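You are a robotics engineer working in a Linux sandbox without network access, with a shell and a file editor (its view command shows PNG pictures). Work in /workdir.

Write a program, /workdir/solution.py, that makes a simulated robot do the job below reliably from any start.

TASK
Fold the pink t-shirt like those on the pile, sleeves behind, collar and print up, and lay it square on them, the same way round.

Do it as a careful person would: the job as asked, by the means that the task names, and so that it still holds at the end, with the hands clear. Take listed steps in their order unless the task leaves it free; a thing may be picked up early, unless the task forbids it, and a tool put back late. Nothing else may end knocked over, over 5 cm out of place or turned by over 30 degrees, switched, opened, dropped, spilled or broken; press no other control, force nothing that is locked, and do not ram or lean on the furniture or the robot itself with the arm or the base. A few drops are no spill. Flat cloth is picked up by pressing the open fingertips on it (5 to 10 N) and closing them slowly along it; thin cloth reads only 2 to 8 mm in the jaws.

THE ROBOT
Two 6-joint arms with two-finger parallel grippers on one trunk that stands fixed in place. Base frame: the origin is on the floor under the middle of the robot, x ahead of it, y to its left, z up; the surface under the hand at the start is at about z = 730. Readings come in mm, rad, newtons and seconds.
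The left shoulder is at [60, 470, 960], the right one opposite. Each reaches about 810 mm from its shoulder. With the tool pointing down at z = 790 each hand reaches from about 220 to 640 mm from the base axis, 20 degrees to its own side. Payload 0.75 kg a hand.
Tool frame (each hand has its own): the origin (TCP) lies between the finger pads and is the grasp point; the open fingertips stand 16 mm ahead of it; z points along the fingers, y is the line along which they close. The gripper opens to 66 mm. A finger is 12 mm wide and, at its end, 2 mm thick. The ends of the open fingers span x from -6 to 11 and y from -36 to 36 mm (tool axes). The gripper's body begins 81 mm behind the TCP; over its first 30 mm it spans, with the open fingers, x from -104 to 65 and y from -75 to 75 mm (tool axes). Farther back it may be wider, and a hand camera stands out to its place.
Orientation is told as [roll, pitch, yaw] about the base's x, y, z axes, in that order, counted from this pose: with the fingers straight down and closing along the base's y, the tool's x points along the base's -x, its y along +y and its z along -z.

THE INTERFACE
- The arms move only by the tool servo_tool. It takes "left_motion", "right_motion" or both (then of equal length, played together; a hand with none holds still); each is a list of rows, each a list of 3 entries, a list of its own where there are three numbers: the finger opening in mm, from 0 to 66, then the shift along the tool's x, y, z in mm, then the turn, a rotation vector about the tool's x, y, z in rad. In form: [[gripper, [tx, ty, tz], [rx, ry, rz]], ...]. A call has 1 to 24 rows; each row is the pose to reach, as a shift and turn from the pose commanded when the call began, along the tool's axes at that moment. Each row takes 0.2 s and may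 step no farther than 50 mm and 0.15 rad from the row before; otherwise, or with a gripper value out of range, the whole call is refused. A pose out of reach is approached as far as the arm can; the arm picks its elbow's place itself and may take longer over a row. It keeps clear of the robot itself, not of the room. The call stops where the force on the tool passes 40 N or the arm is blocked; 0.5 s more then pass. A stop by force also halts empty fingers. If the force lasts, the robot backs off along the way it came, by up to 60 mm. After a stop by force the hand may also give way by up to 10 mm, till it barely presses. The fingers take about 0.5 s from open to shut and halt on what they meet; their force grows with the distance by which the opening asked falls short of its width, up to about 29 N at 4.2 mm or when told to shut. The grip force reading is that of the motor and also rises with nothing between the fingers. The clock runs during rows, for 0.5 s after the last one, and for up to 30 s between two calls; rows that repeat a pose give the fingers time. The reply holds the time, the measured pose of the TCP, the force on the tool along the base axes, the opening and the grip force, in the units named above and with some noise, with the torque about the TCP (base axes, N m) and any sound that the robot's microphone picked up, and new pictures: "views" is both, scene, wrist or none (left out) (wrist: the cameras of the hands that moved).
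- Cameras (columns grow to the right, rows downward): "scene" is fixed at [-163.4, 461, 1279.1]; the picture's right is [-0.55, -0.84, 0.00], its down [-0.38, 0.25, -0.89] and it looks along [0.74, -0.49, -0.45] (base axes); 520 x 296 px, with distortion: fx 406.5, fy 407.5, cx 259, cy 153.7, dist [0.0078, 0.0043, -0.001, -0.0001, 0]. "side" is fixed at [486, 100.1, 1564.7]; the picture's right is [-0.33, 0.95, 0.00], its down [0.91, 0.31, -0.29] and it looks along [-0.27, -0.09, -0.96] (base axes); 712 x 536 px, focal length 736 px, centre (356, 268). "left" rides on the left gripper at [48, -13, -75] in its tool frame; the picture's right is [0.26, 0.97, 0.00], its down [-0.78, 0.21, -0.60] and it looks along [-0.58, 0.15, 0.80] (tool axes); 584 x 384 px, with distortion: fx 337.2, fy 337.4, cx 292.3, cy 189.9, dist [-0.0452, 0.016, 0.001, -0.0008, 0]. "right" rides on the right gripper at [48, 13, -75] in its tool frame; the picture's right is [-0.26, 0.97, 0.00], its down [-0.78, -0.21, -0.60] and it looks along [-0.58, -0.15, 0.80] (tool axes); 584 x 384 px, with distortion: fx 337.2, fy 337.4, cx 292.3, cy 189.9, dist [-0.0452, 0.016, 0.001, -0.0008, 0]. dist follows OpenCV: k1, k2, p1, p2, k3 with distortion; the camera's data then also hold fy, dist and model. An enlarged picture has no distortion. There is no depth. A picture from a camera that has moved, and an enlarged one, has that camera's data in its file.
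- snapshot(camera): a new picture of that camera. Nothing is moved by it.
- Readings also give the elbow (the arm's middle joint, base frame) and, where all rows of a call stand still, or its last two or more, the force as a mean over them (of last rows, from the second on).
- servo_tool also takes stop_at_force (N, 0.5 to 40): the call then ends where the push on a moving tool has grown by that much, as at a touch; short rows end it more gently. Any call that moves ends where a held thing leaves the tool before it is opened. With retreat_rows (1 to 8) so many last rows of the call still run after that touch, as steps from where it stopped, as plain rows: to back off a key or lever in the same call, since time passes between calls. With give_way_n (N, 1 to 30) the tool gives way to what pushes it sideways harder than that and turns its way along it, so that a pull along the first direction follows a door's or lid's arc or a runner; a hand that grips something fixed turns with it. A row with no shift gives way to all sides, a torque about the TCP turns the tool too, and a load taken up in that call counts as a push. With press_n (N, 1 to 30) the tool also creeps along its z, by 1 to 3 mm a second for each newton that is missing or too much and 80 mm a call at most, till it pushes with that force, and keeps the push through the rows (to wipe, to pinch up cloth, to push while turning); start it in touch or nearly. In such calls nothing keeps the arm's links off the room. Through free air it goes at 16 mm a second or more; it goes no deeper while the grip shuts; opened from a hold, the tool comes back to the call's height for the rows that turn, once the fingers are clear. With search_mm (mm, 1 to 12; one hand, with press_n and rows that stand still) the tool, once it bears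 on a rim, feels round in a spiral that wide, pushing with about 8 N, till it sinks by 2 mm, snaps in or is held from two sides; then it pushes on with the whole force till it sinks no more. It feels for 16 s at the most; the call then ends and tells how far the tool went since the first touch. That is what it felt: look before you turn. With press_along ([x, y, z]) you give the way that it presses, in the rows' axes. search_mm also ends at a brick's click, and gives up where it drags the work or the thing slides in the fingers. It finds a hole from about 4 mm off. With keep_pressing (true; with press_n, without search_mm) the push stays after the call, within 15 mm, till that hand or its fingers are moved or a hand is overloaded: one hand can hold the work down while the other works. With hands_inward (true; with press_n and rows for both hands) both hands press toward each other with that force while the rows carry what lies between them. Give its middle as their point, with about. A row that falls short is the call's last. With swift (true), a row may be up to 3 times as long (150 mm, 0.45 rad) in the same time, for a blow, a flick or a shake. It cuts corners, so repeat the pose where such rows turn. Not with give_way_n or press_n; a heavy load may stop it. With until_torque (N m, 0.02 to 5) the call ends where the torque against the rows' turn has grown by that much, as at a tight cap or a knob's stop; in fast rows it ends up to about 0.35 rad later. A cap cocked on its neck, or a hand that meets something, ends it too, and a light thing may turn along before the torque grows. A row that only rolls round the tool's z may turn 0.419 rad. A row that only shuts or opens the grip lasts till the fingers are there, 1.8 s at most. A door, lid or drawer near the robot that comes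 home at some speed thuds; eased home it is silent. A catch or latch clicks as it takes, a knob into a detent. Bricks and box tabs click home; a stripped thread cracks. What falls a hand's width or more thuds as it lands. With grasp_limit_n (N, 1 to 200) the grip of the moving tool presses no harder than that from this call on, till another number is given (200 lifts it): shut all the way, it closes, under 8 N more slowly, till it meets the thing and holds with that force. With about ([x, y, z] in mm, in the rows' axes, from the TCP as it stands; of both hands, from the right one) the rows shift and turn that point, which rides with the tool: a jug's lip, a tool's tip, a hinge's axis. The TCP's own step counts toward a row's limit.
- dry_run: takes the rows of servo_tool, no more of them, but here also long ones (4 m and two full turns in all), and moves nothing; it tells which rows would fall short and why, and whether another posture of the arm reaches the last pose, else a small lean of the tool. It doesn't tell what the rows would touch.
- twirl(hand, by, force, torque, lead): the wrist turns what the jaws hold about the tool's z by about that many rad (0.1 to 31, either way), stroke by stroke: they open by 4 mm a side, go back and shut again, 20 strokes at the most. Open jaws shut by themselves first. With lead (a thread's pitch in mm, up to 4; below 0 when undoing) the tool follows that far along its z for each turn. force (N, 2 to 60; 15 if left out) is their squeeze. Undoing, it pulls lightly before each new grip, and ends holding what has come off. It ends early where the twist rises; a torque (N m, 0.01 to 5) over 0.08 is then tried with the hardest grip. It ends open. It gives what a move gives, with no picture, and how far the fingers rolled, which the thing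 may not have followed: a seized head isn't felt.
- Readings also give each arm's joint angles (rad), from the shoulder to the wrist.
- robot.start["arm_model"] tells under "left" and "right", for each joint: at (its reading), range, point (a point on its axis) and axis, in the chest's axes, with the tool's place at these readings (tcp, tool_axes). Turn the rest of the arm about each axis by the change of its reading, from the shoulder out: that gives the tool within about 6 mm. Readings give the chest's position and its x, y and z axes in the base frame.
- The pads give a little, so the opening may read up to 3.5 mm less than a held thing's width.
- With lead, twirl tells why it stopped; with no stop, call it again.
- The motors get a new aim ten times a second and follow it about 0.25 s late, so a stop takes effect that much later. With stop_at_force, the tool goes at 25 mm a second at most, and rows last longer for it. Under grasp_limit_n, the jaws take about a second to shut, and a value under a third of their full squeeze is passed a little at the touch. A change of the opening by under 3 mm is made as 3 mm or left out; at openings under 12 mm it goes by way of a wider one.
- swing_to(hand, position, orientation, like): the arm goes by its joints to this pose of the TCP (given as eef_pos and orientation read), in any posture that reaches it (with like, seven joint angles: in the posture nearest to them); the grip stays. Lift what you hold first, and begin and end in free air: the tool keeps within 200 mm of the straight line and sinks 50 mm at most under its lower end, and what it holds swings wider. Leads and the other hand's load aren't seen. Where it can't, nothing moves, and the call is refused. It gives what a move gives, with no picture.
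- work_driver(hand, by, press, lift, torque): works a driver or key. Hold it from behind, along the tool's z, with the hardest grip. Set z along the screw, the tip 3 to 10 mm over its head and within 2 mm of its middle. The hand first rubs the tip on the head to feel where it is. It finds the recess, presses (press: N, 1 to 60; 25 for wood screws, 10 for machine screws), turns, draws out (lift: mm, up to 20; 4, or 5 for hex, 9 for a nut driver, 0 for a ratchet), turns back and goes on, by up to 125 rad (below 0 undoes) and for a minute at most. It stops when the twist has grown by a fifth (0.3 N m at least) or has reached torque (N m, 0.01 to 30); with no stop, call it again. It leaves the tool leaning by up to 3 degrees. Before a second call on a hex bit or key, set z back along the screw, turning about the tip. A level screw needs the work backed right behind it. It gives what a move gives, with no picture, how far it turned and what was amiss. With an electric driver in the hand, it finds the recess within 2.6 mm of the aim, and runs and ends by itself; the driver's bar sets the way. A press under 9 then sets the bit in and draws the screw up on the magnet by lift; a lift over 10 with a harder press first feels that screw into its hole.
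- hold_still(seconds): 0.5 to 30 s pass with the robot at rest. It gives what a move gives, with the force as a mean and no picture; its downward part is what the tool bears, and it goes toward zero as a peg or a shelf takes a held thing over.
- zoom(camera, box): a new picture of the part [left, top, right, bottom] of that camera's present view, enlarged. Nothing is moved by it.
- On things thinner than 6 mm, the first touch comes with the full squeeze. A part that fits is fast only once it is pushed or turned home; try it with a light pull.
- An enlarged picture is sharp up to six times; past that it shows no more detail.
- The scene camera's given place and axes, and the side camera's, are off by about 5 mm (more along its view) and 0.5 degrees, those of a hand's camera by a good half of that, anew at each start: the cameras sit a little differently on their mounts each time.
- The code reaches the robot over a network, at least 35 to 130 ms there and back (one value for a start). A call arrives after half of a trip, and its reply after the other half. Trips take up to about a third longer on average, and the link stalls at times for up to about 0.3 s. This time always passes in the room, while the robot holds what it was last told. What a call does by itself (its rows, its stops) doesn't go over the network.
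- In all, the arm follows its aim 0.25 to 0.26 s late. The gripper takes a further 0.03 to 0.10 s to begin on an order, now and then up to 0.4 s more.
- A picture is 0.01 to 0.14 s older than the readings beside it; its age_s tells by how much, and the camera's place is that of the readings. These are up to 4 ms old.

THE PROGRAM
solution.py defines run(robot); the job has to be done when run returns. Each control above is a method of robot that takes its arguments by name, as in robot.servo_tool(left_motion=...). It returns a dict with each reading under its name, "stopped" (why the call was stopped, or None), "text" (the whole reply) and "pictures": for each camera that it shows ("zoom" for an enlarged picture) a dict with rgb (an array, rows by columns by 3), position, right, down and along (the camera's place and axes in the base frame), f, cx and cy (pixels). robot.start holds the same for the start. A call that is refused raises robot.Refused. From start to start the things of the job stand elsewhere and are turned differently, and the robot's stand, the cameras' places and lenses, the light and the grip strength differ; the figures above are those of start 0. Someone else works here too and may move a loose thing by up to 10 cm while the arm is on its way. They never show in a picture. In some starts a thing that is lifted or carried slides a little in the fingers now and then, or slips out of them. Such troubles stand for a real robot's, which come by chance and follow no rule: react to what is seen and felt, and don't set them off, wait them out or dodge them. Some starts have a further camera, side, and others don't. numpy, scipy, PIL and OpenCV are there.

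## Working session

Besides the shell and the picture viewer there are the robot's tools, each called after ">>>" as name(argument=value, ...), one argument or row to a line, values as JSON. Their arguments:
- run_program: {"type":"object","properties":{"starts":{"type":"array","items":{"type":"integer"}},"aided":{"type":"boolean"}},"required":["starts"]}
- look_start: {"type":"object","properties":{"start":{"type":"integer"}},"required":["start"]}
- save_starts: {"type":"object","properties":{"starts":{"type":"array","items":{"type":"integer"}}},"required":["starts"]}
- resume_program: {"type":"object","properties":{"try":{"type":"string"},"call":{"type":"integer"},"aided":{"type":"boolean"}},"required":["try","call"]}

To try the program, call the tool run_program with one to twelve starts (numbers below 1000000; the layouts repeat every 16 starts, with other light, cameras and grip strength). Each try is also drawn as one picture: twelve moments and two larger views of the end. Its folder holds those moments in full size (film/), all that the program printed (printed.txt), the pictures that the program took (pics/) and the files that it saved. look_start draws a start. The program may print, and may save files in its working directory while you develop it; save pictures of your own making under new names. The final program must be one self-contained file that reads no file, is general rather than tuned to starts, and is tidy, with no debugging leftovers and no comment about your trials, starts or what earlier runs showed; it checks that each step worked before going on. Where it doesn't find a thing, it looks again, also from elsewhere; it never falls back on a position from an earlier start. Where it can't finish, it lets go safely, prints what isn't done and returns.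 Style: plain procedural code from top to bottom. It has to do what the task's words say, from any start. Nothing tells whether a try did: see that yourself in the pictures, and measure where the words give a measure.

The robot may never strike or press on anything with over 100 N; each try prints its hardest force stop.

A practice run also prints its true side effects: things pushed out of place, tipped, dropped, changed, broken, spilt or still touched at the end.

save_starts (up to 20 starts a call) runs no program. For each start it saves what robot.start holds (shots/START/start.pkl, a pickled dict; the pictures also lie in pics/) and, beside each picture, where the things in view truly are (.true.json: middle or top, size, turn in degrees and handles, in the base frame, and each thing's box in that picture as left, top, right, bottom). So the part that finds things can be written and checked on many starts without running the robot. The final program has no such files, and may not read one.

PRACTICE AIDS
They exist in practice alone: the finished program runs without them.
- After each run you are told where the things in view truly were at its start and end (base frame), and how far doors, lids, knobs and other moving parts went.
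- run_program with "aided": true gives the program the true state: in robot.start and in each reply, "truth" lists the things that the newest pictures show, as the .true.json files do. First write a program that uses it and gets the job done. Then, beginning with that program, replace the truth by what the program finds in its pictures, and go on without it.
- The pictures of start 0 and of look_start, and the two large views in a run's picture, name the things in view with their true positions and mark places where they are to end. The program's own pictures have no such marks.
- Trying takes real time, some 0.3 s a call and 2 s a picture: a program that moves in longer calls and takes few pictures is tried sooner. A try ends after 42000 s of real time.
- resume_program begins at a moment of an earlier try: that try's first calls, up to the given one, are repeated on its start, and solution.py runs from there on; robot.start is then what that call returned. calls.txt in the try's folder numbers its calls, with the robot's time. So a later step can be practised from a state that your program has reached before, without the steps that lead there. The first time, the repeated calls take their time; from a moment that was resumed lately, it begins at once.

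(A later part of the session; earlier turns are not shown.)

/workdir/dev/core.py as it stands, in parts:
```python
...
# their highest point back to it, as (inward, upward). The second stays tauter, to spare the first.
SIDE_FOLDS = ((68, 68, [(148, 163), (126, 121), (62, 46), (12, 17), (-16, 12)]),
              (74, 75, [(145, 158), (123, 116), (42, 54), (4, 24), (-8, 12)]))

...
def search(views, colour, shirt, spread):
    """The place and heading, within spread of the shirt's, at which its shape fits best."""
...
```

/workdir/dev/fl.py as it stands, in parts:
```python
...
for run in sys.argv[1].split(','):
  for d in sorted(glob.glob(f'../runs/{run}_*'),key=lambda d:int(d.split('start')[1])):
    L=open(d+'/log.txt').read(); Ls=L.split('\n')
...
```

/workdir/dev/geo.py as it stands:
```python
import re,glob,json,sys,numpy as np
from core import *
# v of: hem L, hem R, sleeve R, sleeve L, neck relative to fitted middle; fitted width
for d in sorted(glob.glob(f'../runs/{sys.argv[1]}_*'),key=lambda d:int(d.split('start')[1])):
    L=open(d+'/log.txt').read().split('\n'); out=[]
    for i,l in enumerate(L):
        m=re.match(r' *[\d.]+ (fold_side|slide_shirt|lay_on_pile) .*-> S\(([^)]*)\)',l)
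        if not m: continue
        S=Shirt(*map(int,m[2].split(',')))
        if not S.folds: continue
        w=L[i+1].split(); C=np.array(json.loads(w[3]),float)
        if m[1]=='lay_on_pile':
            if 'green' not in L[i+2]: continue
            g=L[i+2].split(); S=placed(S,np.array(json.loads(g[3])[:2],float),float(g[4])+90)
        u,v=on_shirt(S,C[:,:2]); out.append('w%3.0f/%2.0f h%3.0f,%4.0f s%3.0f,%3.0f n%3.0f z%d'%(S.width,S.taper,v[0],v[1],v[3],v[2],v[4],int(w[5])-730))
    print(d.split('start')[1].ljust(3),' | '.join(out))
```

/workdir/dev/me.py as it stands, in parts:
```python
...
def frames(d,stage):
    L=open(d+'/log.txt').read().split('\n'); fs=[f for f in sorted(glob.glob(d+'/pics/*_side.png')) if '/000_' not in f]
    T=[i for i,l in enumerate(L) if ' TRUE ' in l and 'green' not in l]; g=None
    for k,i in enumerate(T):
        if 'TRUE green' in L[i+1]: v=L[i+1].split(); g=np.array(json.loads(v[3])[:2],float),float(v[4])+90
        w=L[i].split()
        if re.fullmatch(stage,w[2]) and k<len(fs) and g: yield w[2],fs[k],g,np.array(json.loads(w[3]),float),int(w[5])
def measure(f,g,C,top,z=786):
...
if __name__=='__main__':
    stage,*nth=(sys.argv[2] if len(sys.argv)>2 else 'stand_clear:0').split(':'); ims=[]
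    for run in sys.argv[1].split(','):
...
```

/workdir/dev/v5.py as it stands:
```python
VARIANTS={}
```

View /workdir/dev/a.png

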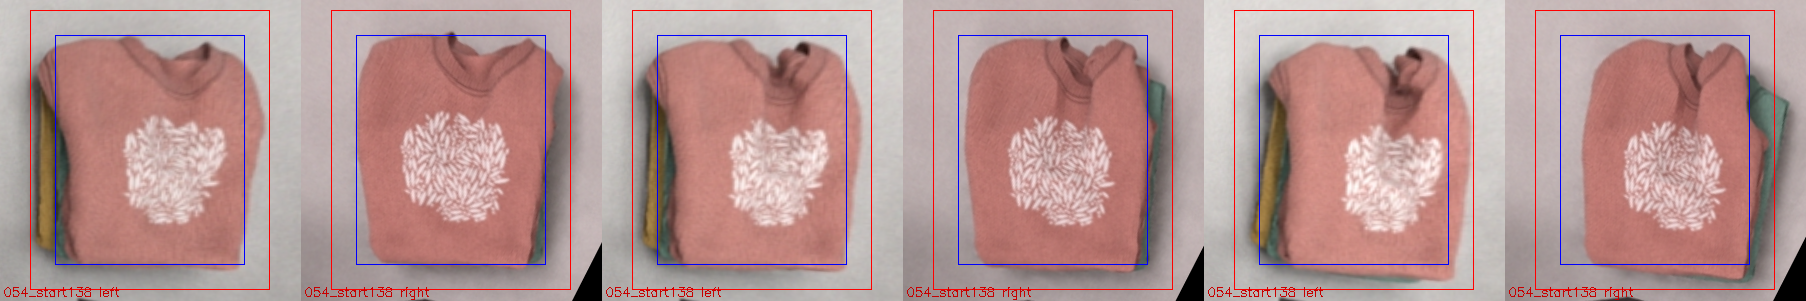

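```bash
cd /workdir/dev && cat > hs.py <<'E'
# hs.py RUNS -> true corners relative to the hands at each carry stage
import sys,glob,re,json,numpy as np
from me import frames,measure
T=[];names=[];M=[]
for run in sys.argv[1].split(','):
  for d in sorted(glob.glob(f'../runs/{run}_*'),key=lambda d:int(d.split('start')[1])):
    L=open(d+'/log.txt').read().split('\n'); rows=[]; hands=None; seen=False
    for l in L:
        m=re.search(r'l(\[[^\]]*\])w.* r(\[[^\]]*\])w',l)
        if m: hands=np.array([json.loads(m[1]),json.loads(m[2])],float)
        if ' draw_pile (' in l: seen=True
        if seen and ' pinch (' in l: pinch=hands; rows=[]; C=last
        if ' TRUE ' in l and 'green' not in l:
            last=np.array(json.loads(l.split()[3]),float)
            if 'TRUE carry' in l:
                def rel(C,hands):
                    ev=(hands[0]-hands[1])[:2]; ev/=np.linalg.norm(ev); D=C-hands.mean(0); return np.c_[D[:,:2]@ev,D[:,:2]@[ev[1],-ev[0]],D[:,2]]
                if not rows: rows.append(rel(C,pinch))
                rows.append(rel(last,hands))
    if len(rows)!=6: continue
    T.append(rows); names.append(d[8:].replace('start',''))
    F=list(frames(d,'stand_clear'))[:1]; t=measure(*F[0][1:])[0]; M.append([float(x) for x in re.findall(r'[-+]?\d+\.?\d*',t)[:14]]+['CUT' in t])
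T=np.array(T); M=np.array(M,float); print(len(T))
for k,s in enumerate(('strip','130','top','landed','low','down')):
    print('%7s'%s,' | '.join('%s v%4.0f±%2.0f u%4.0f z%4.0f±%2.0f'%(n,T[:,k,i,0].mean(),T[:,k,i,0].std(),T[:,k,i,1].mean(),T[:,k,i,2].mean(),T[:,k,i,2].std()) for i,n in((0,'hemL'),(1,'hemR'),(3,'slvL'),(2,'slvR'),(4,'neck'))))
np.savez('hs.npz',T=T,M=M,names=names)
if len(sys.argv)>2:
    for n,t,m in zip(names,T,M): print(n,'W%3d L%+3d R%+3d'%(m[0],m[5],m[6]),' | '.join(' '.join('%4.0f'%t[k,i,0] for i in(0,1,3,2,4)) for k in(0,2,3,5)))
E
python3 hs.py 048,049,050 all; grep "lean" ../runs/049_start116/log.txt ../runs/049_start111/log.txt | sed 's/.*txt://'
```

```text
35
  strip hemL v  18±11 u-202 z -21± 3 | hemR v -27±10 u-206 z -21± 3 | slvL v -50±32 u 132 z -21± 3 | slvR v  33±12 u 144 z -18± 3 | neck v  -7± 9 u 220 z -20± 4
    130 hemL v  35±12 u-113 z-123± 1 | hemR v -14±14 u-119 z-123± 1 | slvL v -46±33 u  46 z-123± 3 | slvR v  34±10 u  67 z-114± 3 | neck v -12±10 u 145 z-122± 2
    top hemL v  35±17 u -10 z-191± 8 | hemR v -22±18 u -13 z-197±10 | slvL v -23±21 u  -8 z-161±13 | slvR v  31±10 u  15 z-146±11 | neck v  -9±16 u  25 z-207± 7
 landed hemL v  36±17 u  -9 z-191± 7 | hemR v -29±18 u  -9 z-195± 7 | slvL v -22±21 u  -9 z-164±13 | slvR v  32± 9 u  13 z-148±11 | neck v -11±14 u  34 z-201± 4
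    low hemL v  37±19 u 107 z -71± 3 | hemR v -36±20 u 102 z -68± 3 | slvL v -22±22 u  84 z -67± 6 | slvR v  31±10 u 110 z -58± 7 | neck v -13±15 u 158 z -80±12
   down hemL v  41±18 u 150 z -15± 3 | hemR v -34±20 u 145 z -13± 3 | slvL v -18±22 u 128 z -12± 7 | slvR v  37±10 u 137 z   1± 6 | neck v  -9±12 u 192 z -18± 2
048_62 W204 L+12 R +4   -6  -36  -57   49   14 |   13  -37  -40   28   -3 |   15  -39  -38   30    0 |   33  -47  -28   43   16
048_75 W180 L-10 R +0   10  -22  -67   48    5 |    9   -9   -4   49  -13 |    9  -16   -9   48  -20 |    9  -18   -8   54  -15
048_83 W181 L -4 R -4   20  -18  -76   32  -14 |   17   -9  -38   36    2 |   17  -19  -39   37    7 |    8  -38  -44   30   -8
048_91 W205 L +8 R +8   13  -16  -53   51    2 |   10  -36  -17   26   -4 |    7  -40  -18   27   -9 |   17  -41   -7   34   -3
048_92 W188 L -8 R +6   19  -32  -72   22   -7 |   27  -49  -56   24  -40 |   29  -53  -48   25  -40 |   32  -53  -39   39  -20
048_95 W213 L+12 R+12   -3  -18  -76   28   -9 |   41  -42  -39   30  -25 |   46  -44  -30   37  -20 |   53  -47  -28   40  -24
048_96 W205 L +6 R+10   16  -10   33   40   -7 |   47  -15    3   39  -15 |   60  -18    9   38  -17 |   60  -28    7   33  -16
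048_97 W144 L-14 R-32   18  -34   -8   45  -11 |   33  -15   11   23  -25 |   37  -16   13   29  -16 |   44  -15   18   45   -7
048_98 W179 L -8 R -2   27  -21  -64   35   -7 |   33  -28   -4   50   19 |   27  -41   -2   43   16 |   21  -64   -2   43   11
048_104 W183 L -2 R -4    7   -5  -71   10   -8 |   30   15  -47   32   10 |   32    7  -42   34    5 |   30    4  -49   31  -10
048_105 W201 L+12 R +0   23  -25  -65   43   -3 |   38  -21  -17   22  -18 |   45  -18   -7   31   -9 |   59  -12    4   45   12
048_106 W203 L +8 R +6    2  -14  -90   28  -21 |   29  -42  -34   31   -6 |   27  -53  -35   30  -14 |   27  -66  -38   25  -21
049_99 W192 L +4 R +0   31   -8  -75   32  -23 |   18    5  -43   43   -7 |   14  -11  -40   32  -22 |   15  -19  -45   33  -23
049_107 W196 L +4 R +4   15  -39  -63   35    5 |   52  -17  -25   27   11 |   47  -28  -24   24   -1 |   57  -35   -9   23    3
049_108 W199 L +6 R +4   20  -24  -71   43  -15 |   23  -11  -38   24  -13 |   29  -14  -35   25  -12 |   31  -23  -34   24  -22
049_109 W178 L-10 R -2   17  -28  -84   14  -17 |    9  -25  -49   31  -10 |    6  -32  -53   28  -15 |   14  -26  -45   44   -1
049_110 W194 L +0 R +4   -3  -31  -81   34    4 |   27  -20  -49   33   11 |   27  -34  -49   29    2 |   32  -32  -40   34    1
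049_111 W171 L-10 R -8   23  -18  -16   39   -1 |   23    0   -7   47   -0 |   28    2   -1   51    7 |   31    1   -1   59   -3
049_112 W199 L +8 R +2   21  -33  -13   25  -15 |   26  -34   -4   11  -21 |   28  -44   -3    9  -30 |   39  -34    6   42  -15
049_113 W205 L+16 R +0   23  -40  -12   39  -18 |   35  -15   -4   13  -49 |   38  -16   -3   17  -42 |   48  -19    2   22  -35
049_114 W193 L+12 R -8   31  -25   19   25   -7 |   44  -10   10   41   22 |   39  -18    6   42   15 |   38  -29    7   41    7
049_116 W218 L+18 R+12    7  -42  -50   51    9 |   55  -18  -12   13   -3 |   50  -23  -16   15   -3 |   50  -24  -14   12   -4
049_117 W198 L +2 R +8   16  -22  -71   43   -5 |   56  -11  -46   47   -5 |   56  -18  -45   42   -8 |   61  -19  -35   41   -6
049_118 W194 L -6 R+10   24  -45  -65   31   -5 |   39   12  -21   42    4 |   39    3  -22   46    3 |   35   -5  -29   43  -11
050_115 W187 L -4 R +2    7  -22  -81   30   -6 |   37  -11  -64   31   -5 |   37  -23  -68   27  -10 |   38  -25  -67   32  -10
050_119 W224 L+20 R+16   39  -26  -12   28  -10 |   73  -41    4   24  -30 |   71  -51    5   26  -30 |   88  -56   13   35  -24
050_120 W186 L -4 R +0   34  -30  -21    2  -24 |   47  -26   -1   21   -4 |   49  -33    1   24   -8 |   60  -39  -14   29    1
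050_121 W187 L +2 R -4   39  -28   16   15   -7 |   42   -5    8   43   16 |   39  -10    9   42    7 |   41  -20   14   42    5
050_122 W198 L +6 R +4   28  -31  -74   39   -2 |   21  -61  -41   29  -21 |   31  -68  -35   40  -13 |   38  -72  -26   54   -6
050_123 W196 L+14 R -8   12  -31  -44   16   -4 |   58  -20  -16   30   -3 |   58  -24  -16   29   -6 |   63  -17  -12   44   -4
050_124 W195 L -2 R +8   16  -33  -23   27   -6 |   15  -38   -4   22  -26 |   24  -38    2   30  -22 |   31  -45    4   38  -24
050_125 W185 L +2 R -6   18  -45  -57   45    1 |   31  -31  -14   38  -21 |   33  -37  -19   42  -17 |   44  -37    1   51  -10
050_127 W187 L -2 R +0   14  -38  -74   35   -1 |   31  -48  -46   30  -28 |   34  -51  -42   32  -22 |   38  -45  -36   41  -15
050_128 W213 L+12 R+12   25  -45  -70   35   -4 |   47  -46  -50   35  -23 |   53  -56  -50   33  -29 |   64  -77  -38   37  -18
050_129 W222 L+32 R +2   22  -17  -55   30  -15 |   75  -21  -25   25    5 |   75  -27  -25   22   -1 |   76  -62  -32   13  -14
122.6   lean ['[-39,-8,0,-83]', '[39,4,0,100]']
126.4   lean ['[-43,-26,0,-76]', '[56,4,0,117]']
131.3   lean ['[-44,-25,0,-76]', '[49,8,0,115]']
135.0   lean ['[-33,-23,0,-78]', '[50,7,0,115]']
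137.3   lean ['[-30,-13,0,-72]', '[38,2,0,113]']
121.2   lean ['[-39,-9,0,-82]', '[39,5,0,102]']
125.0   lean ['[-44,-25,0,-78]', '[56,3,0,116]']
129.9   lean ['[-44,-24,0,-77]', '[50,7,0,114]']
133.6   lean ['[-35,-23,0,-79]', '[50,6,0,114]']
135.9   lean ['[-31,-12,0,-73]', '[38,1,0,112]']
```

```bash
cd /workdir/dev && sed 's/SIDE_FOLDS = ((68, 68,/SIDE_FOLDS = ((69, 62,/; s/              (74, 75, \[/              (75, 72, [/' core.py > core_055.py; diff core.py core_055.py | grep '>' ; cat core_055.py tail.py v5.py > ../solution.py
```

```text
> SIDE_FOLDS = ((69, 62, [(148, 163), (126, 121), (62, 46), (12, 17), (-16, 12)]),
>               (75, 72, [(145, 158), (123, 116), (42, 54), (4, 24), (-8, 12)]))
```

>>> run_program(
  starts=[130,131,132,133,134,135,136,137,138,139,116,95],
  aided=true,
)

```text
start 130: the program ran to its end; ended at 196 s after 171 calls; force stops 0; side effects: none; picture: runs/055_start130/film.png
truly, at the start (base frame, mm): stencilled pink t-shirt middle [446.0, -35.0, 732.0], its own corners (two of the hem, then the upper outer ends) [[213.0, 130.0, 732.0], [216.0, -203.0, 732.0], [563.0, -286.0, 733.0], [559.0, 218.0, 733.0]], the middle of its top edge [649.0, -33.0, 732.0], 100% lying open; folded green t-shirt middle [422.0, -545.0, 761.0], turned -60.0 degrees; folded yellow t-shirt middle [428.0, -540.0, 740.0], turned -62.0 degrees
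truly, at the end (base frame, mm): stencilled pink t-shirt middle [428.0, -533.0, 786.0], its own corners (two of the hem, then the upper outer ends) [[473.0, -457.0, 776.0], [520.0, -543.0, 776.0], [469.0, -467.0, 794.0], [505.0, -538.0, 781.0]], the middle of its top edge [534.0, -483.0, 773.0], 28% lying open; folded green t-shirt middle [448.0, -523.0, 761.0], turned -61.0 degrees; folded yellow t-shirt middle [454.0, -518.0, 740.0], turned -64.0 degrees
L 2 {}
t 195.4

start 131: the program ran to its end; ended at 185 s after 160 calls; force stops 0; side effects: none; picture: runs/055_start131/film.png
truly, at the start (base frame, mm): stencilled pink t-shirt middle [424.0, 12.0, 732.0], its own corners (two of the hem, then the upper outer ends) [[192.0, 177.0, 732.0], [193.0, -156.0, 732.0], [540.0, -240.0, 733.0], [537.0, 265.0, 733.0]], the middle of its top edge [627.0, 13.0, 732.0], 100% lying open; folded green t-shirt middle [439.0, -446.0, 761.0], turned -109.0 degrees; folded yellow t-shirt middle [449.0, -443.0, 740.0], turned -112.0 degrees
truly, at the end (base frame, mm): stencilled pink t-shirt middle [434.0, -440.0, 786.0], its own corners (two of the hem, then the upper outer ends) [[503.0, -448.0, 774.0], [496.0, -509.0, 778.0], [507.0, -422.0, 793.0], [489.0, -480.0, 773.0]], the middle of its top edge [537.0, -489.0, 773.0], 27% lying open; folded green t-shirt middle [446.0, -448.0, 761.0], turned -107.0 degrees; folded yellow t-shirt middle [457.0, -447.0, 740.0], turned -110.0 degrees
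L 3 {}
t 185.2

start 132: the program ran to its end; ended at 181 s after 159 calls; force stops 0; side effects: none; picture: runs/055_start132/film.png
truly, at the start (base frame, mm): stencilled pink t-shirt middle [428.0, 103.0, 732.0], its own corners (two of the hem, then the upper outer ends) [[196.0, 269.0, 732.0], [197.0, -64.0, 732.0], [544.0, -149.0, 733.0], [542.0, 356.0, 733.0]], the middle of its top edge [631.0, 104.0, 732.0], 100% lying open; folded green t-shirt middle [378.0, -385.0, 761.0], turned -91.0 degrees; folded yellow t-shirt middle [388.0, -383.0, 740.0], turned -93.0 degrees
truly, at the end (base frame, mm): stencilled pink t-shirt middle [375.0, -379.0, 787.0], its own corners (two of the hem, then the upper outer ends) [[451.0, -333.0, 773.0], [454.0, -406.0, 780.0], [437.0, -379.0, 795.0], [438.0, -382.0, 782.0]], the middle of its top edge [487.0, -400.0, 773.0], 28% lying open; folded green t-shirt middle [397.0, -384.0, 761.0], turned -93.0 degrees; folded yellow t-shirt middle [407.0, -385.0, 740.0], turned -96.0 degrees; shut orange tin middle [308.0, -658.0, 740.0], turned -110.0 degrees
L 4 {}
t 181.0

start 133: the program ran to its end; ended at 207 s after 180 calls; force stops 0; side effects: none; picture: runs/055_start133/film.png
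truly, at the start (base frame, mm): stencilled pink t-shirt middle [497.0, -88.0, 732.0], its own corners (two of the hem, then the upper outer ends) [[298.0, 116.0, 732.0], [240.0, -212.0, 732.0], [567.0, -356.0, 733.0], [653.0, 141.0, 733.0]], the middle of its top edge [697.0, -123.0, 732.0], 100% lying open; folded green t-shirt middle [502.0, -547.0, 761.0], turned -69.0 degrees; folded yellow t-shirt middle [511.0, -538.0, 740.0], turned -72.0 degrees
truly, at the end (base frame, mm): stencilled pink t-shirt middle [505.0, -548.0, 786.0], its own corners (two of the hem, then the upper outer ends) [[562.0, -485.0, 773.0], [584.0, -543.0, 776.0], [548.0, -489.0, 794.0], [568.0, -590.0, 793.0]], the middle of its top edge [613.0, -523.0, 773.0], 27% lying open; folded green t-shirt middle [519.0, -542.0, 761.0], turned -69.0 degrees; folded yellow t-shirt middle [528.0, -534.0, 740.0], turned -72.0 degrees
L 5 {}
t 206.4

start 134: the program ran to its end; ended at 176 s after 160 calls; force stops 0; side effects: none; picture: runs/055_start134/film.png
truly, at the start (base frame, mm): stencilled pink t-shirt middle [465.0, 115.0, 732.0], its own corners (two of the hem, then the upper outer ends) [[226.0, 271.0, 732.0], [242.0, -62.0, 732.0], [592.0, -131.0, 733.0], [568.0, 373.0, 733.0]], the middle of its top edge [668.0, 125.0, 732.0], 100% lying open
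truly, at the end (base frame, mm): stencilled pink t-shirt middle [379.0, -392.0, 788.0], its own corners (two of the hem, then the upper outer ends) [[445.0, -380.0, 775.0], [401.0, -458.0, 787.0], [463.0, -386.0, 784.0], [436.0, -435.0, 773.0]], the middle of its top edge [504.0, -425.0, 772.0], 30% lying open; folded green t-shirt middle [389.0, -394.0, 761.0], turned -103.0 degrees; folded yellow t-shirt middle [399.0, -395.0, 740.0], turned -105.0 degrees; shut orange tin middle [308.0, -658.0, 740.0], turned -110.0 degrees
L 6 {}
t 176.2

start 135: the program ran to its end; ended at 170 s after 154 calls; force stops 0; side effects: none; picture: runs/055_start135/film.png
truly, at the start (base frame, mm): stencilled pink t-shirt middle [463.0, 129.0, 732.0], its own corners (two of the hem, then the upper outer ends) [[204.0, 248.0, 732.0], [268.0, -79.0, 732.0], [624.0, -96.0, 732.0], [527.0, 399.0, 733.0]], the middle of its top edge [662.0, 169.0, 732.0], 100% lying open; folded green t-shirt middle [440.0, -347.0, 761.0], turned -86.0 degrees; folded yellow t-shirt middle [452.0, -340.0, 740.0], turned -89.0 degrees
truly, at the end (base frame, mm): stencilled pink t-shirt middle [426.0, -337.0, 786.0], its own corners (two of the hem, then the upper outer ends) [[493.0, -285.0, 776.0], [498.0, -401.0, 779.0], [477.0, -303.0, 792.0], [482.0, -307.0, 792.0]], the middle of its top edge [549.0, -348.0, 773.0], 28% lying open; folded green t-shirt middle [442.0, -341.0, 761.0], turned -87.0 degrees; folded yellow t-shirt middle [455.0, -335.0, 740.0], turned -89.0 degrees; shut orange tin middle [308.0, -608.0, 740.0], turned -110.0 degrees; shut green tin middle [357.0, -675.0, 740.0], turned -85.0 degrees; shut purple tin middle [250.0, -670.0, 740.0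], turned -78.0 degrees
L 7 {}
t 169.4

start 136: the program ran to its end; ended at 192 s after 182 calls; force stops 0; side effects: none; picture: runs/055_start136/film.png
truly, at the start (base frame, mm): stencilled pink t-shirt middle [417.0, -122.0, 732.0], its own corners (two of the hem, then the upper outer ends) [[180.0, 37.0, 732.0], [191.0, -295.0, 732.0], [540.0, -370.0, 733.0], [522.0, 134.0, 732.0]], the middle of its top edge [620.0, -115.0, 732.0], 100% lying open; folded green t-shirt middle [430.0, -580.0, 761.0], turned -84.0 degrees; folded yellow t-shirt middle [442.0, -571.0, 740.0], turned -87.0 degrees
truly, at the end (base frame, mm): stencilled pink t-shirt middle [438.0, -568.0, 787.0], its own corners (two of the hem, then the upper outer ends) [[508.0, -498.0, 775.0], [526.0, -600.0, 773.0], [466.0, -509.0, 787.0], [521.0, -588.0, 779.0]], the middle of its top edge [549.0, -557.0, 773.0], 26% lying open; folded green t-shirt middle [455.0, -578.0, 761.0], turned -80.0 degrees; folded yellow t-shirt middle [467.0, -564.0, 740.0], turned -82.0 degrees
L 8 {}
t 191.7

start 137: the program ran to its end; ended at 169 s after 159 calls; force stops 0; side effects: none; picture: runs/055_start137/film.png
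truly, at the start (base frame, mm): stencilled pink t-shirt middle [440.0, 121.0, 732.0], its own corners (two of the hem, then the upper outer ends) [[242.0, 326.0, 732.0], [183.0, -2.0, 732.0], [508.0, -148.0, 733.0], [598.0, 349.0, 733.0]], the middle of its top edge [640.0, 85.0, 732.0], 100% lying open; folded green t-shirt middle [495.0, -423.0, 761.0], turned -115.0 degrees
truly, at the end (base frame, mm): stencilled pink t-shirt middle [470.0, -406.0, 789.0], its own corners (two of the hem, then the upper outer ends) [[540.0, -400.0, 774.0], [532.0, -443.0, 775.0], [532.0, -368.0, 797.0], [511.0, -469.0, 787.0]], the middle of its top edge [587.0, -439.0, 773.0], 27% lying open; folded green t-shirt middle [487.0, -421.0, 761.0], turned -102.0 degrees; folded yellow t-shirt middle [498.0, -422.0, 740.0], turned -105.0 degrees; shut orange tin middle [308.0, -658.0, 740.0], turned -110.0 degrees
L 9 {}
t 169.3

start 138: the program ran to its end; ended at 166 s after 158 calls; force stops 0; side effects: none; picture: runs/055_start138/film.png
truly, at the start (base frame, mm): stencilled pink t-shirt middle [424.0, 167.0, 732.0], its own corners (two of the hem, then the upper outer ends) [[194.0, 335.0, 732.0], [191.0, 2.0, 732.0], [537.0, -86.0, 733.0], [541.0, 418.0, 733.0]], the middle of its top edge [627.0, 166.0, 732.0], 100% lying open; folded green t-shirt middle [399.0, -294.0, 761.0], turned -107.0 degrees; folded yellow t-shirt middle [408.0, -292.0, 740.0], turned -110.0 degrees
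truly, at the end (base frame, mm): stencilled pink t-shirt middle [387.0, -300.0, 789.0], its own corners (two of the hem, then the upper outer ends) [[465.0, -259.0, 773.0], [454.0, -382.0, 777.0], [449.0, -283.0, 793.0], [442.0, -305.0, 773.0]], the middle of its top edge [492.0, -345.0, 773.0], 28% lying open; folded green t-shirt middle [392.0, -303.0, 761.0], turned -104.0 degrees; folded yellow t-shirt middle [402.0, -304.0, 740.0], turned -106.0 degrees; shut orange tin middle [308.0, -608.0, 740.0], turned -110.0 degrees; shut green tin middle [357.0, -675.0, 740.0], turned -85.0 degrees; shut purple tin middle [250.0, -670.0, 740.0], turned -78.0 degrees
L 10 {}
t 166.3

start 139: the program ran to its end; ended at 195 s after 180 calls; force stops 0; side effects: none; picture: runs/055_start139/film.png
truly, at the start (base frame, mm): stencilled pink t-shirt middle [464.0, -64.0, 732.0], its own corners (two of the hem, then the upper outer ends) [[233.0, 103.0, 732.0], [232.0, -230.0, 732.0], [579.0, -316.0, 733.0], [579.0, 188.0, 733.0]], the middle of its top edge [667.0, -64.0, 732.0], 100% lying open; folded green t-shirt middle [453.0, -517.0, 761.0], turned -89.0 degrees; folded yellow t-shirt middle [463.0, -514.0, 740.0], turned -92.0 degrees
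truly, at the end (base frame, mm): stencilled pink t-shirt middle [440.0, -502.0, 787.0], its own corners (two of the hem, then the upper outer ends) [[515.0, -431.0, 781.0], [514.0, -554.0, 775.0], [491.0, -462.0, 785.0], [486.0, -473.0, 790.0]], the middle of its top edge [558.0, -517.0, 773.0], 28% lying open; folded green t-shirt middle [459.0, -507.0, 761.0], turned -89.0 degrees; folded yellow t-shirt middle [470.0, -503.0, 740.0], turned -92.0 degrees
L 11 {}
t 195.2

start 116: the program ran to its end; ended at 176 s after 163 calls; force stops 0; side effects: none; picture: runs/055_start116/film.png
truly, at the start (base frame, mm): stencilled pink t-shirt middle [428.0, 103.0, 732.0], its own corners (two of the hem, then the upper outer ends) [[196.0, 269.0, 732.0], [197.0, -64.0, 732.0], [544.0, -149.0, 733.0], [542.0, 356.0, 733.0]], the middle of its top edge [631.0, 104.0, 732.0], 100% lying open; folded green t-shirt middle [378.0, -385.0, 761.0], turned -91.0 degrees; folded yellow t-shirt middle [388.0, -383.0, 740.0], turned -93.0 degrees
truly, at the end (base frame, mm): stencilled pink t-shirt middle [372.0, -383.0, 786.0], its own corners (two of the hem, then the upper outer ends) [[445.0, -318.0, 774.0], [439.0, -398.0, 781.0], [445.0, -372.0, 788.0], [452.0, -403.0, 773.0]], the middle of its top edge [489.0, -406.0, 773.0], 30% lying open; folded green t-shirt middle [382.0, -392.0, 761.0], turned -93.0 degrees; folded yellow t-shirt middle [393.0, -393.0, 740.0], turned -97.0 degrees; shut orange tin middle [308.0, -658.0, 740.0], turned -110.0 degrees
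L 4 {}
t 176.2

start 95: the program ran to its end; ended at 191 s after 163 calls; force stops 0; side effects: none; picture: runs/055_start95/film.png
truly, at the start (base frame, mm): stencilled pink t-shirt middle [453.0, 49.0, 732.0], its own corners (two of the hem, then the upper outer ends) [[213.0, 203.0, 732.0], [231.0, -130.0, 732.0], [582.0, -196.0, 733.0], [554.0, 308.0, 733.0]], the middle of its top edge [656.0, 61.0, 732.0], 100% lying open; folded green t-shirt middle [433.0, -476.0, 761.0], turned -78.0 degrees
truly, at the end (base frame, mm): stencilled pink t-shirt middle [446.0, -467.0, 785.0], its own corners (two of the hem, then the upper outer ends) [[505.0, -375.0, 779.0], [529.0, -474.0, 778.0], [492.0, -410.0, 789.0], [530.0, -483.0, 783.0]], the middle of its top edge [561.0, -464.0, 773.0], 28% lying open; folded green t-shirt middle [457.0, -465.0, 761.0], turned -78.0 degrees; folded yellow t-shirt middle [469.0, -454.0, 740.0], turned -82.0 degrees; shut orange tin middle [308.0, -708.0, 740.0], turned -110.0 degrees
L 15 {}
t 191.2
```

```bash
cd /workdir/dev; rm -f a.png; python3 me.py 055; python3 hs.py 055; python3 geo.py 055 | cut -c1-125
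```

```text
055_95  size 221x243 w 167/194/221 edges L+22 R+10 N+10 F +4 out 23, 7 fill 0.79 neck 101,-22 h37 
055_116  size 217x241 w 171/196/212 edges L+20 R +8 N +8 F +4 out 15,10 fill 0.83 neck 107, -8 h43 
055_130  size 203x237 w 160/183/202 edges L +0 R+14 N+14 F -6 out  9,14 fill 0.82 neck  94, -7 h37 
055_131  size 205x230 w 168/182/205 edges L+16 R +0 N+10 F -8 out 14, 9 fill 0.82 neck  98,-14 h41 
055_132  size 200x237 w 178/185/200 edges L+12 R -0 N+14 F -6 out 13, 1 fill 0.87 neck  91,-11 h42 
055_133  size 192x224 w 161/178/191 edges L +0 R +2 N +4 F-10 out  4, 7 fill 0.87 neck  94,-15 h36 
055_134  size 203x251 w 166/180/203 edges L +6 R +8 N+10 F+12 out 17, 5 fill 0.86 neck 117, -6 h41 
055_135  size 205x235 w 168/181/205 edges L+12 R +4 N+10 F -4 out 17, 6 fill 0.83 neck 104,-12 h41 
055_136  size 195x229 w 157/173/193 edges L+24 R-18 N +2 F -2 out 15, 6 fill 0.82 neck  95,  4 h39 
055_137  size 182x236 w 164/165/182 edges L +0 R -8 N +2 F +4 out  8, 6 fill 0.87 neck 102,  3 h45 
055_138  size 201x218 w 165/170/189 edges L+10 R +2 N -6 F -6 out 15, 7 fill 0.71 neck 107,-18 h43 CUT 
055_139  size 200x244 w 160/186/198 edges L+10 R +2 N+12 F +2 out 11, 4 fill 0.85 neck  98,-13 h40 
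12
  strip hemL v  14±12 u-203 z -21± 3 | hemR v -23± 7 u-208 z -21± 3 | slvL v -49±45 u 132 z -19± 4 | slvR v  27±23 u 139 z -16± 5 | neck v  -6± 9 u 219 z -20± 4
    130 hemL v  32±10 u-116 z-122± 1 | hemR v -13±13 u-121 z-122± 1 | slvL v -44±44 u  49 z-119± 6 | slvR v  28±21 u  67 z-112± 5 | neck v -15± 7 u 148 z-121± 3
    top hemL v  43±16 u -10 z-192± 9 | hemR v -25±13 u  -8 z-200± 8 | slvL v -19±29 u   1 z-166±16 | slvR v  33±13 u  15 z-147± 8 | neck v -12±11 u  25 z-210± 5
 landed hemL v  45±17 u -10 z-192± 7 | hemR v -32±14 u  -3 z-198± 4 | slvL v -16±28 u   0 z-171±15 | slvR v  35±13 u  13 z-150± 9 | neck v -14± 8 u  39 z-205± 6
    low hemL v  48±16 u 107 z -72± 2 | hemR v -41±20 u 109 z -69± 3 | slvL v -18±28 u 102 z -66± 7 | slvR v  33±16 u 113 z -60± 5 | neck v -15± 8 u 166 z -87±12
   down hemL v  51±19 u 152 z -15± 3 | hemR v -38±17 u 152 z -13± 4 | slvL v -16±30 u 142 z  -9± 7 | slvR v  37±16 u 139 z   1± 4 | neck v -11± 8 u 196 z -18± 1
95  w 76/-3 h 22,-180 s-68,-264 n-17 z20 | w 78/-3 h 18, -24 s-92, 31 n -8 z31 | w 79/-5 h 19, -20 s-89, 35 n -4 z21 | w 78/3
116 w 70/ 1 h 14,-170 s-43,-255 n -5 z22 | w 79/-2 h  4, -23 s-52, 37 n -2 z35 | w 79/-1 h -2, -15 s-54, 33 n -5 z29 | w 79/3
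130 w 76/ 0 h 28,-174 s-65,-262 n-12 z21 | w 81/-4 h 31, -31 s-82, 56 n  4 z25 | w 80/-4 h 33, -27 s-83, 52 n -4 z28 | w 80/2
131 w 79/-1 h 16,-174 s-76,-260 n -7 z18 | w 82/ 0 h  7, -31 s-78, 59 n -0 z26 | w 80/ 1 h -1, -17 s-77, 58 n -5 z29 | w 80/2
132 w 78/-4 h 30,-168 s-59,-257 n-12 z24 | w 81/-4 h 23, -28 s 13,-10 n -4 z32 | w 82/-8 h 25, -33 s  5,-18 n-13 z30 | w 86/1
133 w 73/-7 h 23,-168 s-67,-257 n-16 z23 | w 78/-3 h  5, -28 s-79, 37 n  1 z30 | w 79/-6 h 10, -20 s-83, 32 n -9 z23 | w 77/2
134 w 77/-5 h 26,-172 s-73,-255 n-10 z23 | w 81/-4 h 11, -42 s-77, 53 n  4 z28 | w 82/-3 h 14, -30 s-73, 56 n  7 z23 | w 81/2
135 w 73/ 2 h 18,-174 s-74,-264 n-15 z23 | w 77/-6 h 15, -26 s  9,  7 n-11 z32 | w 76/-6 h 19, -10 s 13, 12 n -6 z26 | w 78/2
136 w 69/-9 h 27,-171 s-71,-267 n-21 z25 | w 74/-7 h  7, -27 s-85, 12 n -1 z32 | w 74/-6 h 10, -17 s-85, 13 n -4 z26 | w 75/1
137 w 74/-1 h 22,-178 s-74,-263 n-15 z24 | w 78/-4 h 33, -30 s-85, 40 n -3 z31 | w 79/ 0 h 14, -20 s-82, 43 n -5 z29 | w 81/1
138 w 77/-10 h 32,-170 s 51,-257 n-16 z21 | w 77/-12 h 38, -35 s 47, 18 n  1 z32 | w 77/-8 h 26, -31 s 43, 15 n  2 z29 | w 82
139 w 67/-8 h 25,-171 s-80,-273 n-29 z21 | w 74/-9 h 14, -37 s -3,  6 n -9 z32 | w 74/-11 h 14, -25 s -8,  1 n-17 z26 | w 81/
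```

View /workdir/dev/a.png

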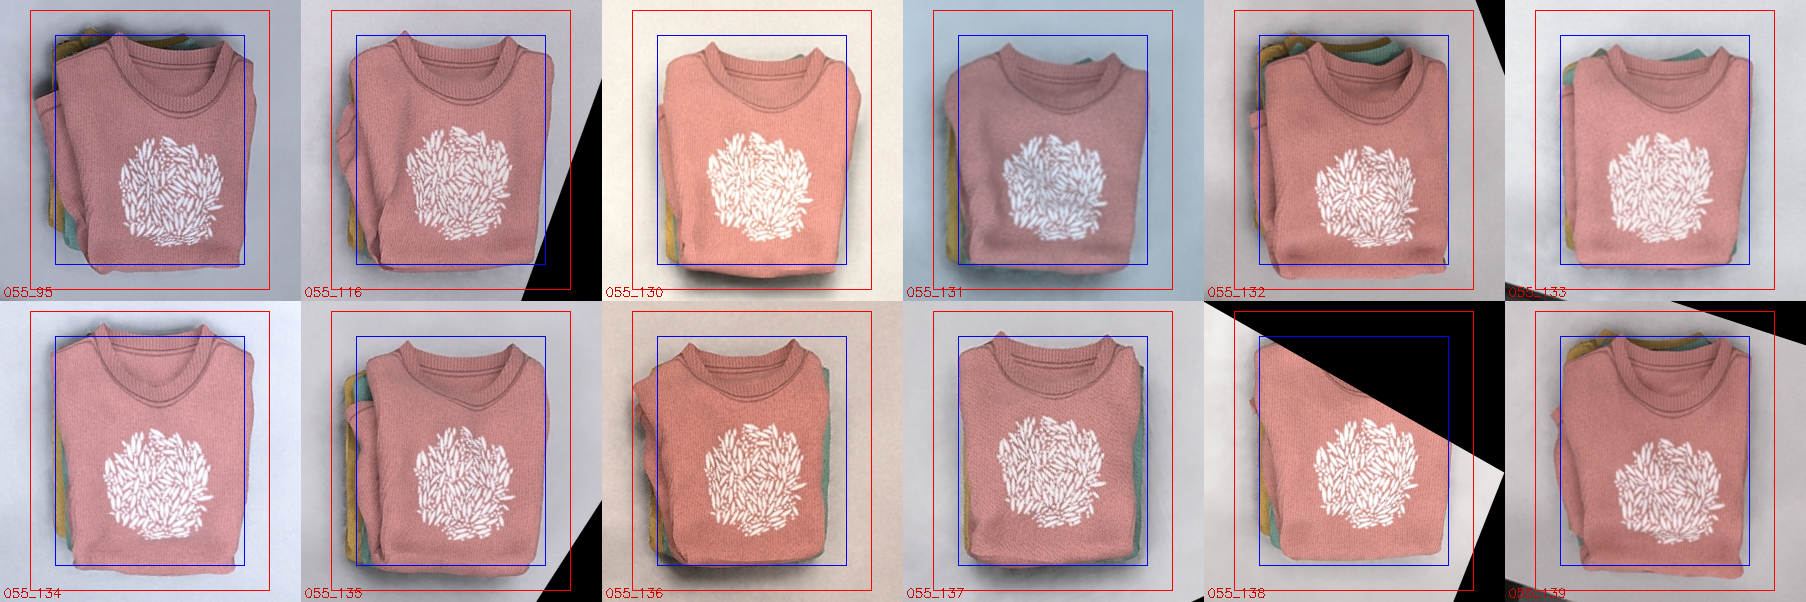

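```bash
cd /workdir/dev && diff core_042.py core_043.py; echo ----; diff core_043.py core_048.py | head -70; for r in 038 042 043 044 048 049 050; do echo == $r; python3 hs.py $r 2>&1 | sed -n '1,4p;7p' | cut -c1-190; done
```

```text
49,50c49,50
< SIDE_FOLDS = ((76, 69, [(148, 163), (126, 121), (62, 46), (12, 17), (-16, 12)]),
<               (78, 78, [(145, 158), (123, 116), (42, 54), (4, 24), (-8, 12)]))
---
> SIDE_FOLDS = ((74, 70, [(148, 163), (126, 121), (62, 46), (12, 17), (-16, 12)]),
>               (78, 74, [(145, 158), (123, 116), (42, 54), (4, 24), (-8, 12)]))
54c54
< PINCH_TILT, HANG_TILT = 36, 49
---
> PINCH_TILT, HANG_TILT = 36, 50
768c768
<                               for along, height in ((165, 280), (95, 200), (-25, 70), (-99, 18)))
---
>                               for along, height in ((150, 280), (80, 200), (-40, 70), (-98, 18)))
----
49,50c49,51
< SIDE_FOLDS = ((74, 70, [(148, 163), (126, 121), (62, 46), (12, 17), (-16, 12)]),
<               (78, 74, [(145, 158), (123, 116), (42, 54), (4, 24), (-8, 12)]))
---
> SIDE_FOLDS = ((68, 69, [(148, 163), (126, 121), (62, 46), (12, 17), (-16, 12)]),
>               (73, 76, [(145, 158), (123, 116), (42, 54), (4, 24), (-8, 12)]))
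> FLAP_LEAN = 35, 28
54c55
< PINCH_TILT, HANG_TILT = 36, 50
---
> PINCH_TILT, HANG_TILT = 36, 49
686c687
<             for corners in (rise, fall):
---
>             for corners, lean in ((rise, FLAP_LEAN[0]), (fall, FLAP_LEAN[1])):
688c689
<                        {hand: tool for hand, (_, tool) in grips.items()})
---
>                        {hand: leaned(tool, heading_of(inward), lean) for hand, (_, tool) in grips.items()})
735c736
<         if agreement(take_views(["scene"]), "green", state.pile, 20)[1] > 0.25:
---
>         if not still_there("green", state.pile, ["right"]):
767,768c768,769
<     top, landed, low, down = ((spot(pile, PACKET_MIDDLE + along), PILE_HEIGHT + height, pile.heading)
<                               for along, height in ((150, 280), (80, 200), (-40, 70), (-98, 18)))
---
>     top, landed, low, down = ((spot(pile, PACKET_MIDDLE + along, aside), PILE_HEIGHT + height, pile.heading)
>                               for along, aside, height in ((145, 4, 280), (75, 4, 200), (-45, 2, 70), (-97, 0, 18)))
== 038
Traceback (most recent call last):
  File "/workdir/dev/hs.py", line 22, in <module>
    F=list(frames(d,'stand_clear'))[:1]; t=measure(*F[0][1:])[0]; M.append([float(x) for x in re.findall(r'[-+]?\d+\.?\d*',t)[:14]]+['CUT' in t])
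                                                    ~^^^
== 042
12
  strip hemL v  32±12 u-205 z -20± 2 | hemR v -36± 8 u-206 z -20± 2 | slvL v -34±33 u 122 z -20± 2 | slvR v  39± 9 u 143 z -16± 2 | neck v  -2± 8 u 219 z -19± 2
    130 hemL v  43±14 u-116 z-123± 1 | hemR v -22± 9 u-118 z-123± 1 | slvL v -33±31 u  34 z-123± 1 | slvR v  36±10 u  64 z-114± 4 | neck v -14±12 u 142 z-122± 2
    top hemL v  33±14 u -11 z-194± 7 | hemR v -30±13 u  -8 z-194± 6 | slvL v -20±18 u -13 z-151± 9 | slvR v  22±10 u  14 z-146± 7 | neck v -16±10 u  27 z-206± 5
   down hemL v  48±19 u 159 z -12± 2 | hemR v -39±11 u 157 z  -8± 7 | slvL v -13±20 u 131 z  -9± 5 | slvR v  32±11 u 139 z  -2± 5 | neck v  -9±12 u 197 z -18± 2
== 043
12
  strip hemL v  39± 6 u-202 z -20± 2 | hemR v -40±16 u-208 z -20± 2 | slvL v -31±37 u 127 z -21± 2 | slvR v  42± 9 u 137 z -16± 2 | neck v -11± 9 u 218 z -19± 2
    130 hemL v  51± 5 u-114 z-123± 1 | hemR v -27±18 u-122 z-123± 1 | slvL v -31±34 u  40 z-123± 1 | slvR v  41± 9 u  61 z-110± 3 | neck v -21± 8 u 141 z-122± 1
    top hemL v  38±14 u -14 z-189± 8 | hemR v -27±12 u  -7 z-198± 7 | slvL v -16±10 u -16 z-156± 7 | slvR v  32±11 u  11 z-141± 7 | neck v -18±11 u  27 z-208± 3
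   down hemL v  46±19 u 148 z -14± 4 | hemR v -41±16 u 153 z -11± 3 | slvL v -12±14 u 120 z -10± 5 | slvR v  34± 9 u 132 z   0± 6 | neck v -20± 8 u 194 z -17± 2
== 044
11
  strip hemL v  44±15 u-205 z -20± 3 | hemR v -42± 7 u-208 z -20± 3 | slvL v -43±24 u 121 z -21± 3 | slvR v  44± 9 u 139 z -17± 3 | neck v  -5± 7 u 218 z -19± 3
    130 hemL v  55±19 u-116 z-122± 1 | hemR v -30±11 u-123 z-123± 1 | slvL v -38±24 u  25 z-123± 1 | slvR v  43± 9 u  59 z-112± 5 | neck v -15±12 u 139 z-121± 2
    top hemL v  49±21 u  -8 z-193± 7 | hemR v -25±16 u  -8 z-197± 7 | slvL v -15±15 u -14 z-151±11 | slvR v  32±13 u  12 z-142± 9 | neck v  -8±14 u  24 z-206± 3
   down hemL v  60±26 u 154 z -17±11 | hemR v -34±17 u 154 z -12± 4 | slvL v  -7±14 u 122 z -10± 6 | slvR v  35±12 u 134 z  -0± 6 | neck v -12± 9 u 193 z -18± 2
== 048
12
  strip hemL v  12±10 u-197 z -20± 3 | hemR v -21± 9 u-204 z -21± 3 | slvL v -56±33 u 137 z -21± 3 | slvR v  36±12 u 147 z -18± 3 | neck v  -5± 9 u 222 z -20± 4
    130 hemL v  31±11 u-110 z-123± 1 | hemR v  -7±13 u-116 z-123± 1 | slvL v -53±30 u  49 z-124± 1 | slvR v  36±12 u  70 z-115± 3 | neck v -12±11 u 147 z-122± 2
    top hemL v  27±12 u -10 z-186± 5 | hemR v -24±18 u -13 z-197±13 | slvL v -24±21 u -10 z-167±11 | slvR v  33± 9 u  14 z-149±11 | neck v -10±16 u  27 z-209± 8
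   down hemL v  33±17 u 148 z -15± 3 | hemR v -35±21 u 145 z -12± 4 | slvL v -18±22 u 134 z -15± 7 | slvR v  39± 8 u 141 z   0± 6 | neck v  -7±13 u 196 z -18± 3
== 049
12
  strip hemL v  19± 9 u-204 z -20± 3 | hemR v -30±10 u-207 z -20± 3 | slvL v -49±33 u 131 z -21± 2 | slvR v  34± 9 u 142 z -17± 3 | neck v  -7±10 u 219 z -19± 4
    130 hemL v  35±12 u-113 z-122± 1 | hemR v -16±11 u-120 z-122± 1 | slvL v -46±35 u  47 z-122± 2 | slvR v  36± 8 u  66 z-112± 3 | neck v -13±10 u 144 z-121± 2
    top hemL v  34±15 u  -9 z-191± 8 | hemR v -12±12 u -17 z-193± 7 | slvL v -24±20 u  -8 z-162±11 | slvR v  31±13 u  18 z-146±11 | neck v  -5±17 u  29 z-204± 7
   down hemL v  37±14 u 151 z -13± 3 | hemR v -22±11 u 143 z -13± 3 | slvL v -20±19 u 131 z -11± 6 | slvR v  35±12 u 140 z   1± 6 | neck v  -9±12 u 190 z -17± 3
== 050
11
  strip hemL v  23±10 u-205 z -22± 5 | hemR v -32± 8 u-208 z -21± 3 | slvL v -45±30 u 129 z -21± 4 | slvR v  27±12 u 142 z -18± 3 | neck v  -7± 7 u 219 z -21± 3
    130 hemL v  39±12 u-117 z-122± 1 | hemR v -18±15 u-120 z-122± 1 | slvL v -40±33 u  43 z-122± 4 | slvR v  30± 8 u  64 z-114± 3 | neck v -11± 9 u 145 z-122± 1
    top hemL v  43±19 u -11 z-195± 7 | hemR v -32±16 u  -9 z-201± 8 | slvL v -23±23 u  -7 z-155±14 | slvR v  30± 6 u  11 z-141±11 | neck v -13±15 u  21 z-208± 7
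   down hemL v  53±18 u 151 z -17± 2 | hemR v -45±19 u 147 z -14± 2 | slvL v -17±24 u 119 z -11± 6 | slvR v  38±11 u 131 z   1± 7 | neck v -11± 9 u 191 z -18± 1
```

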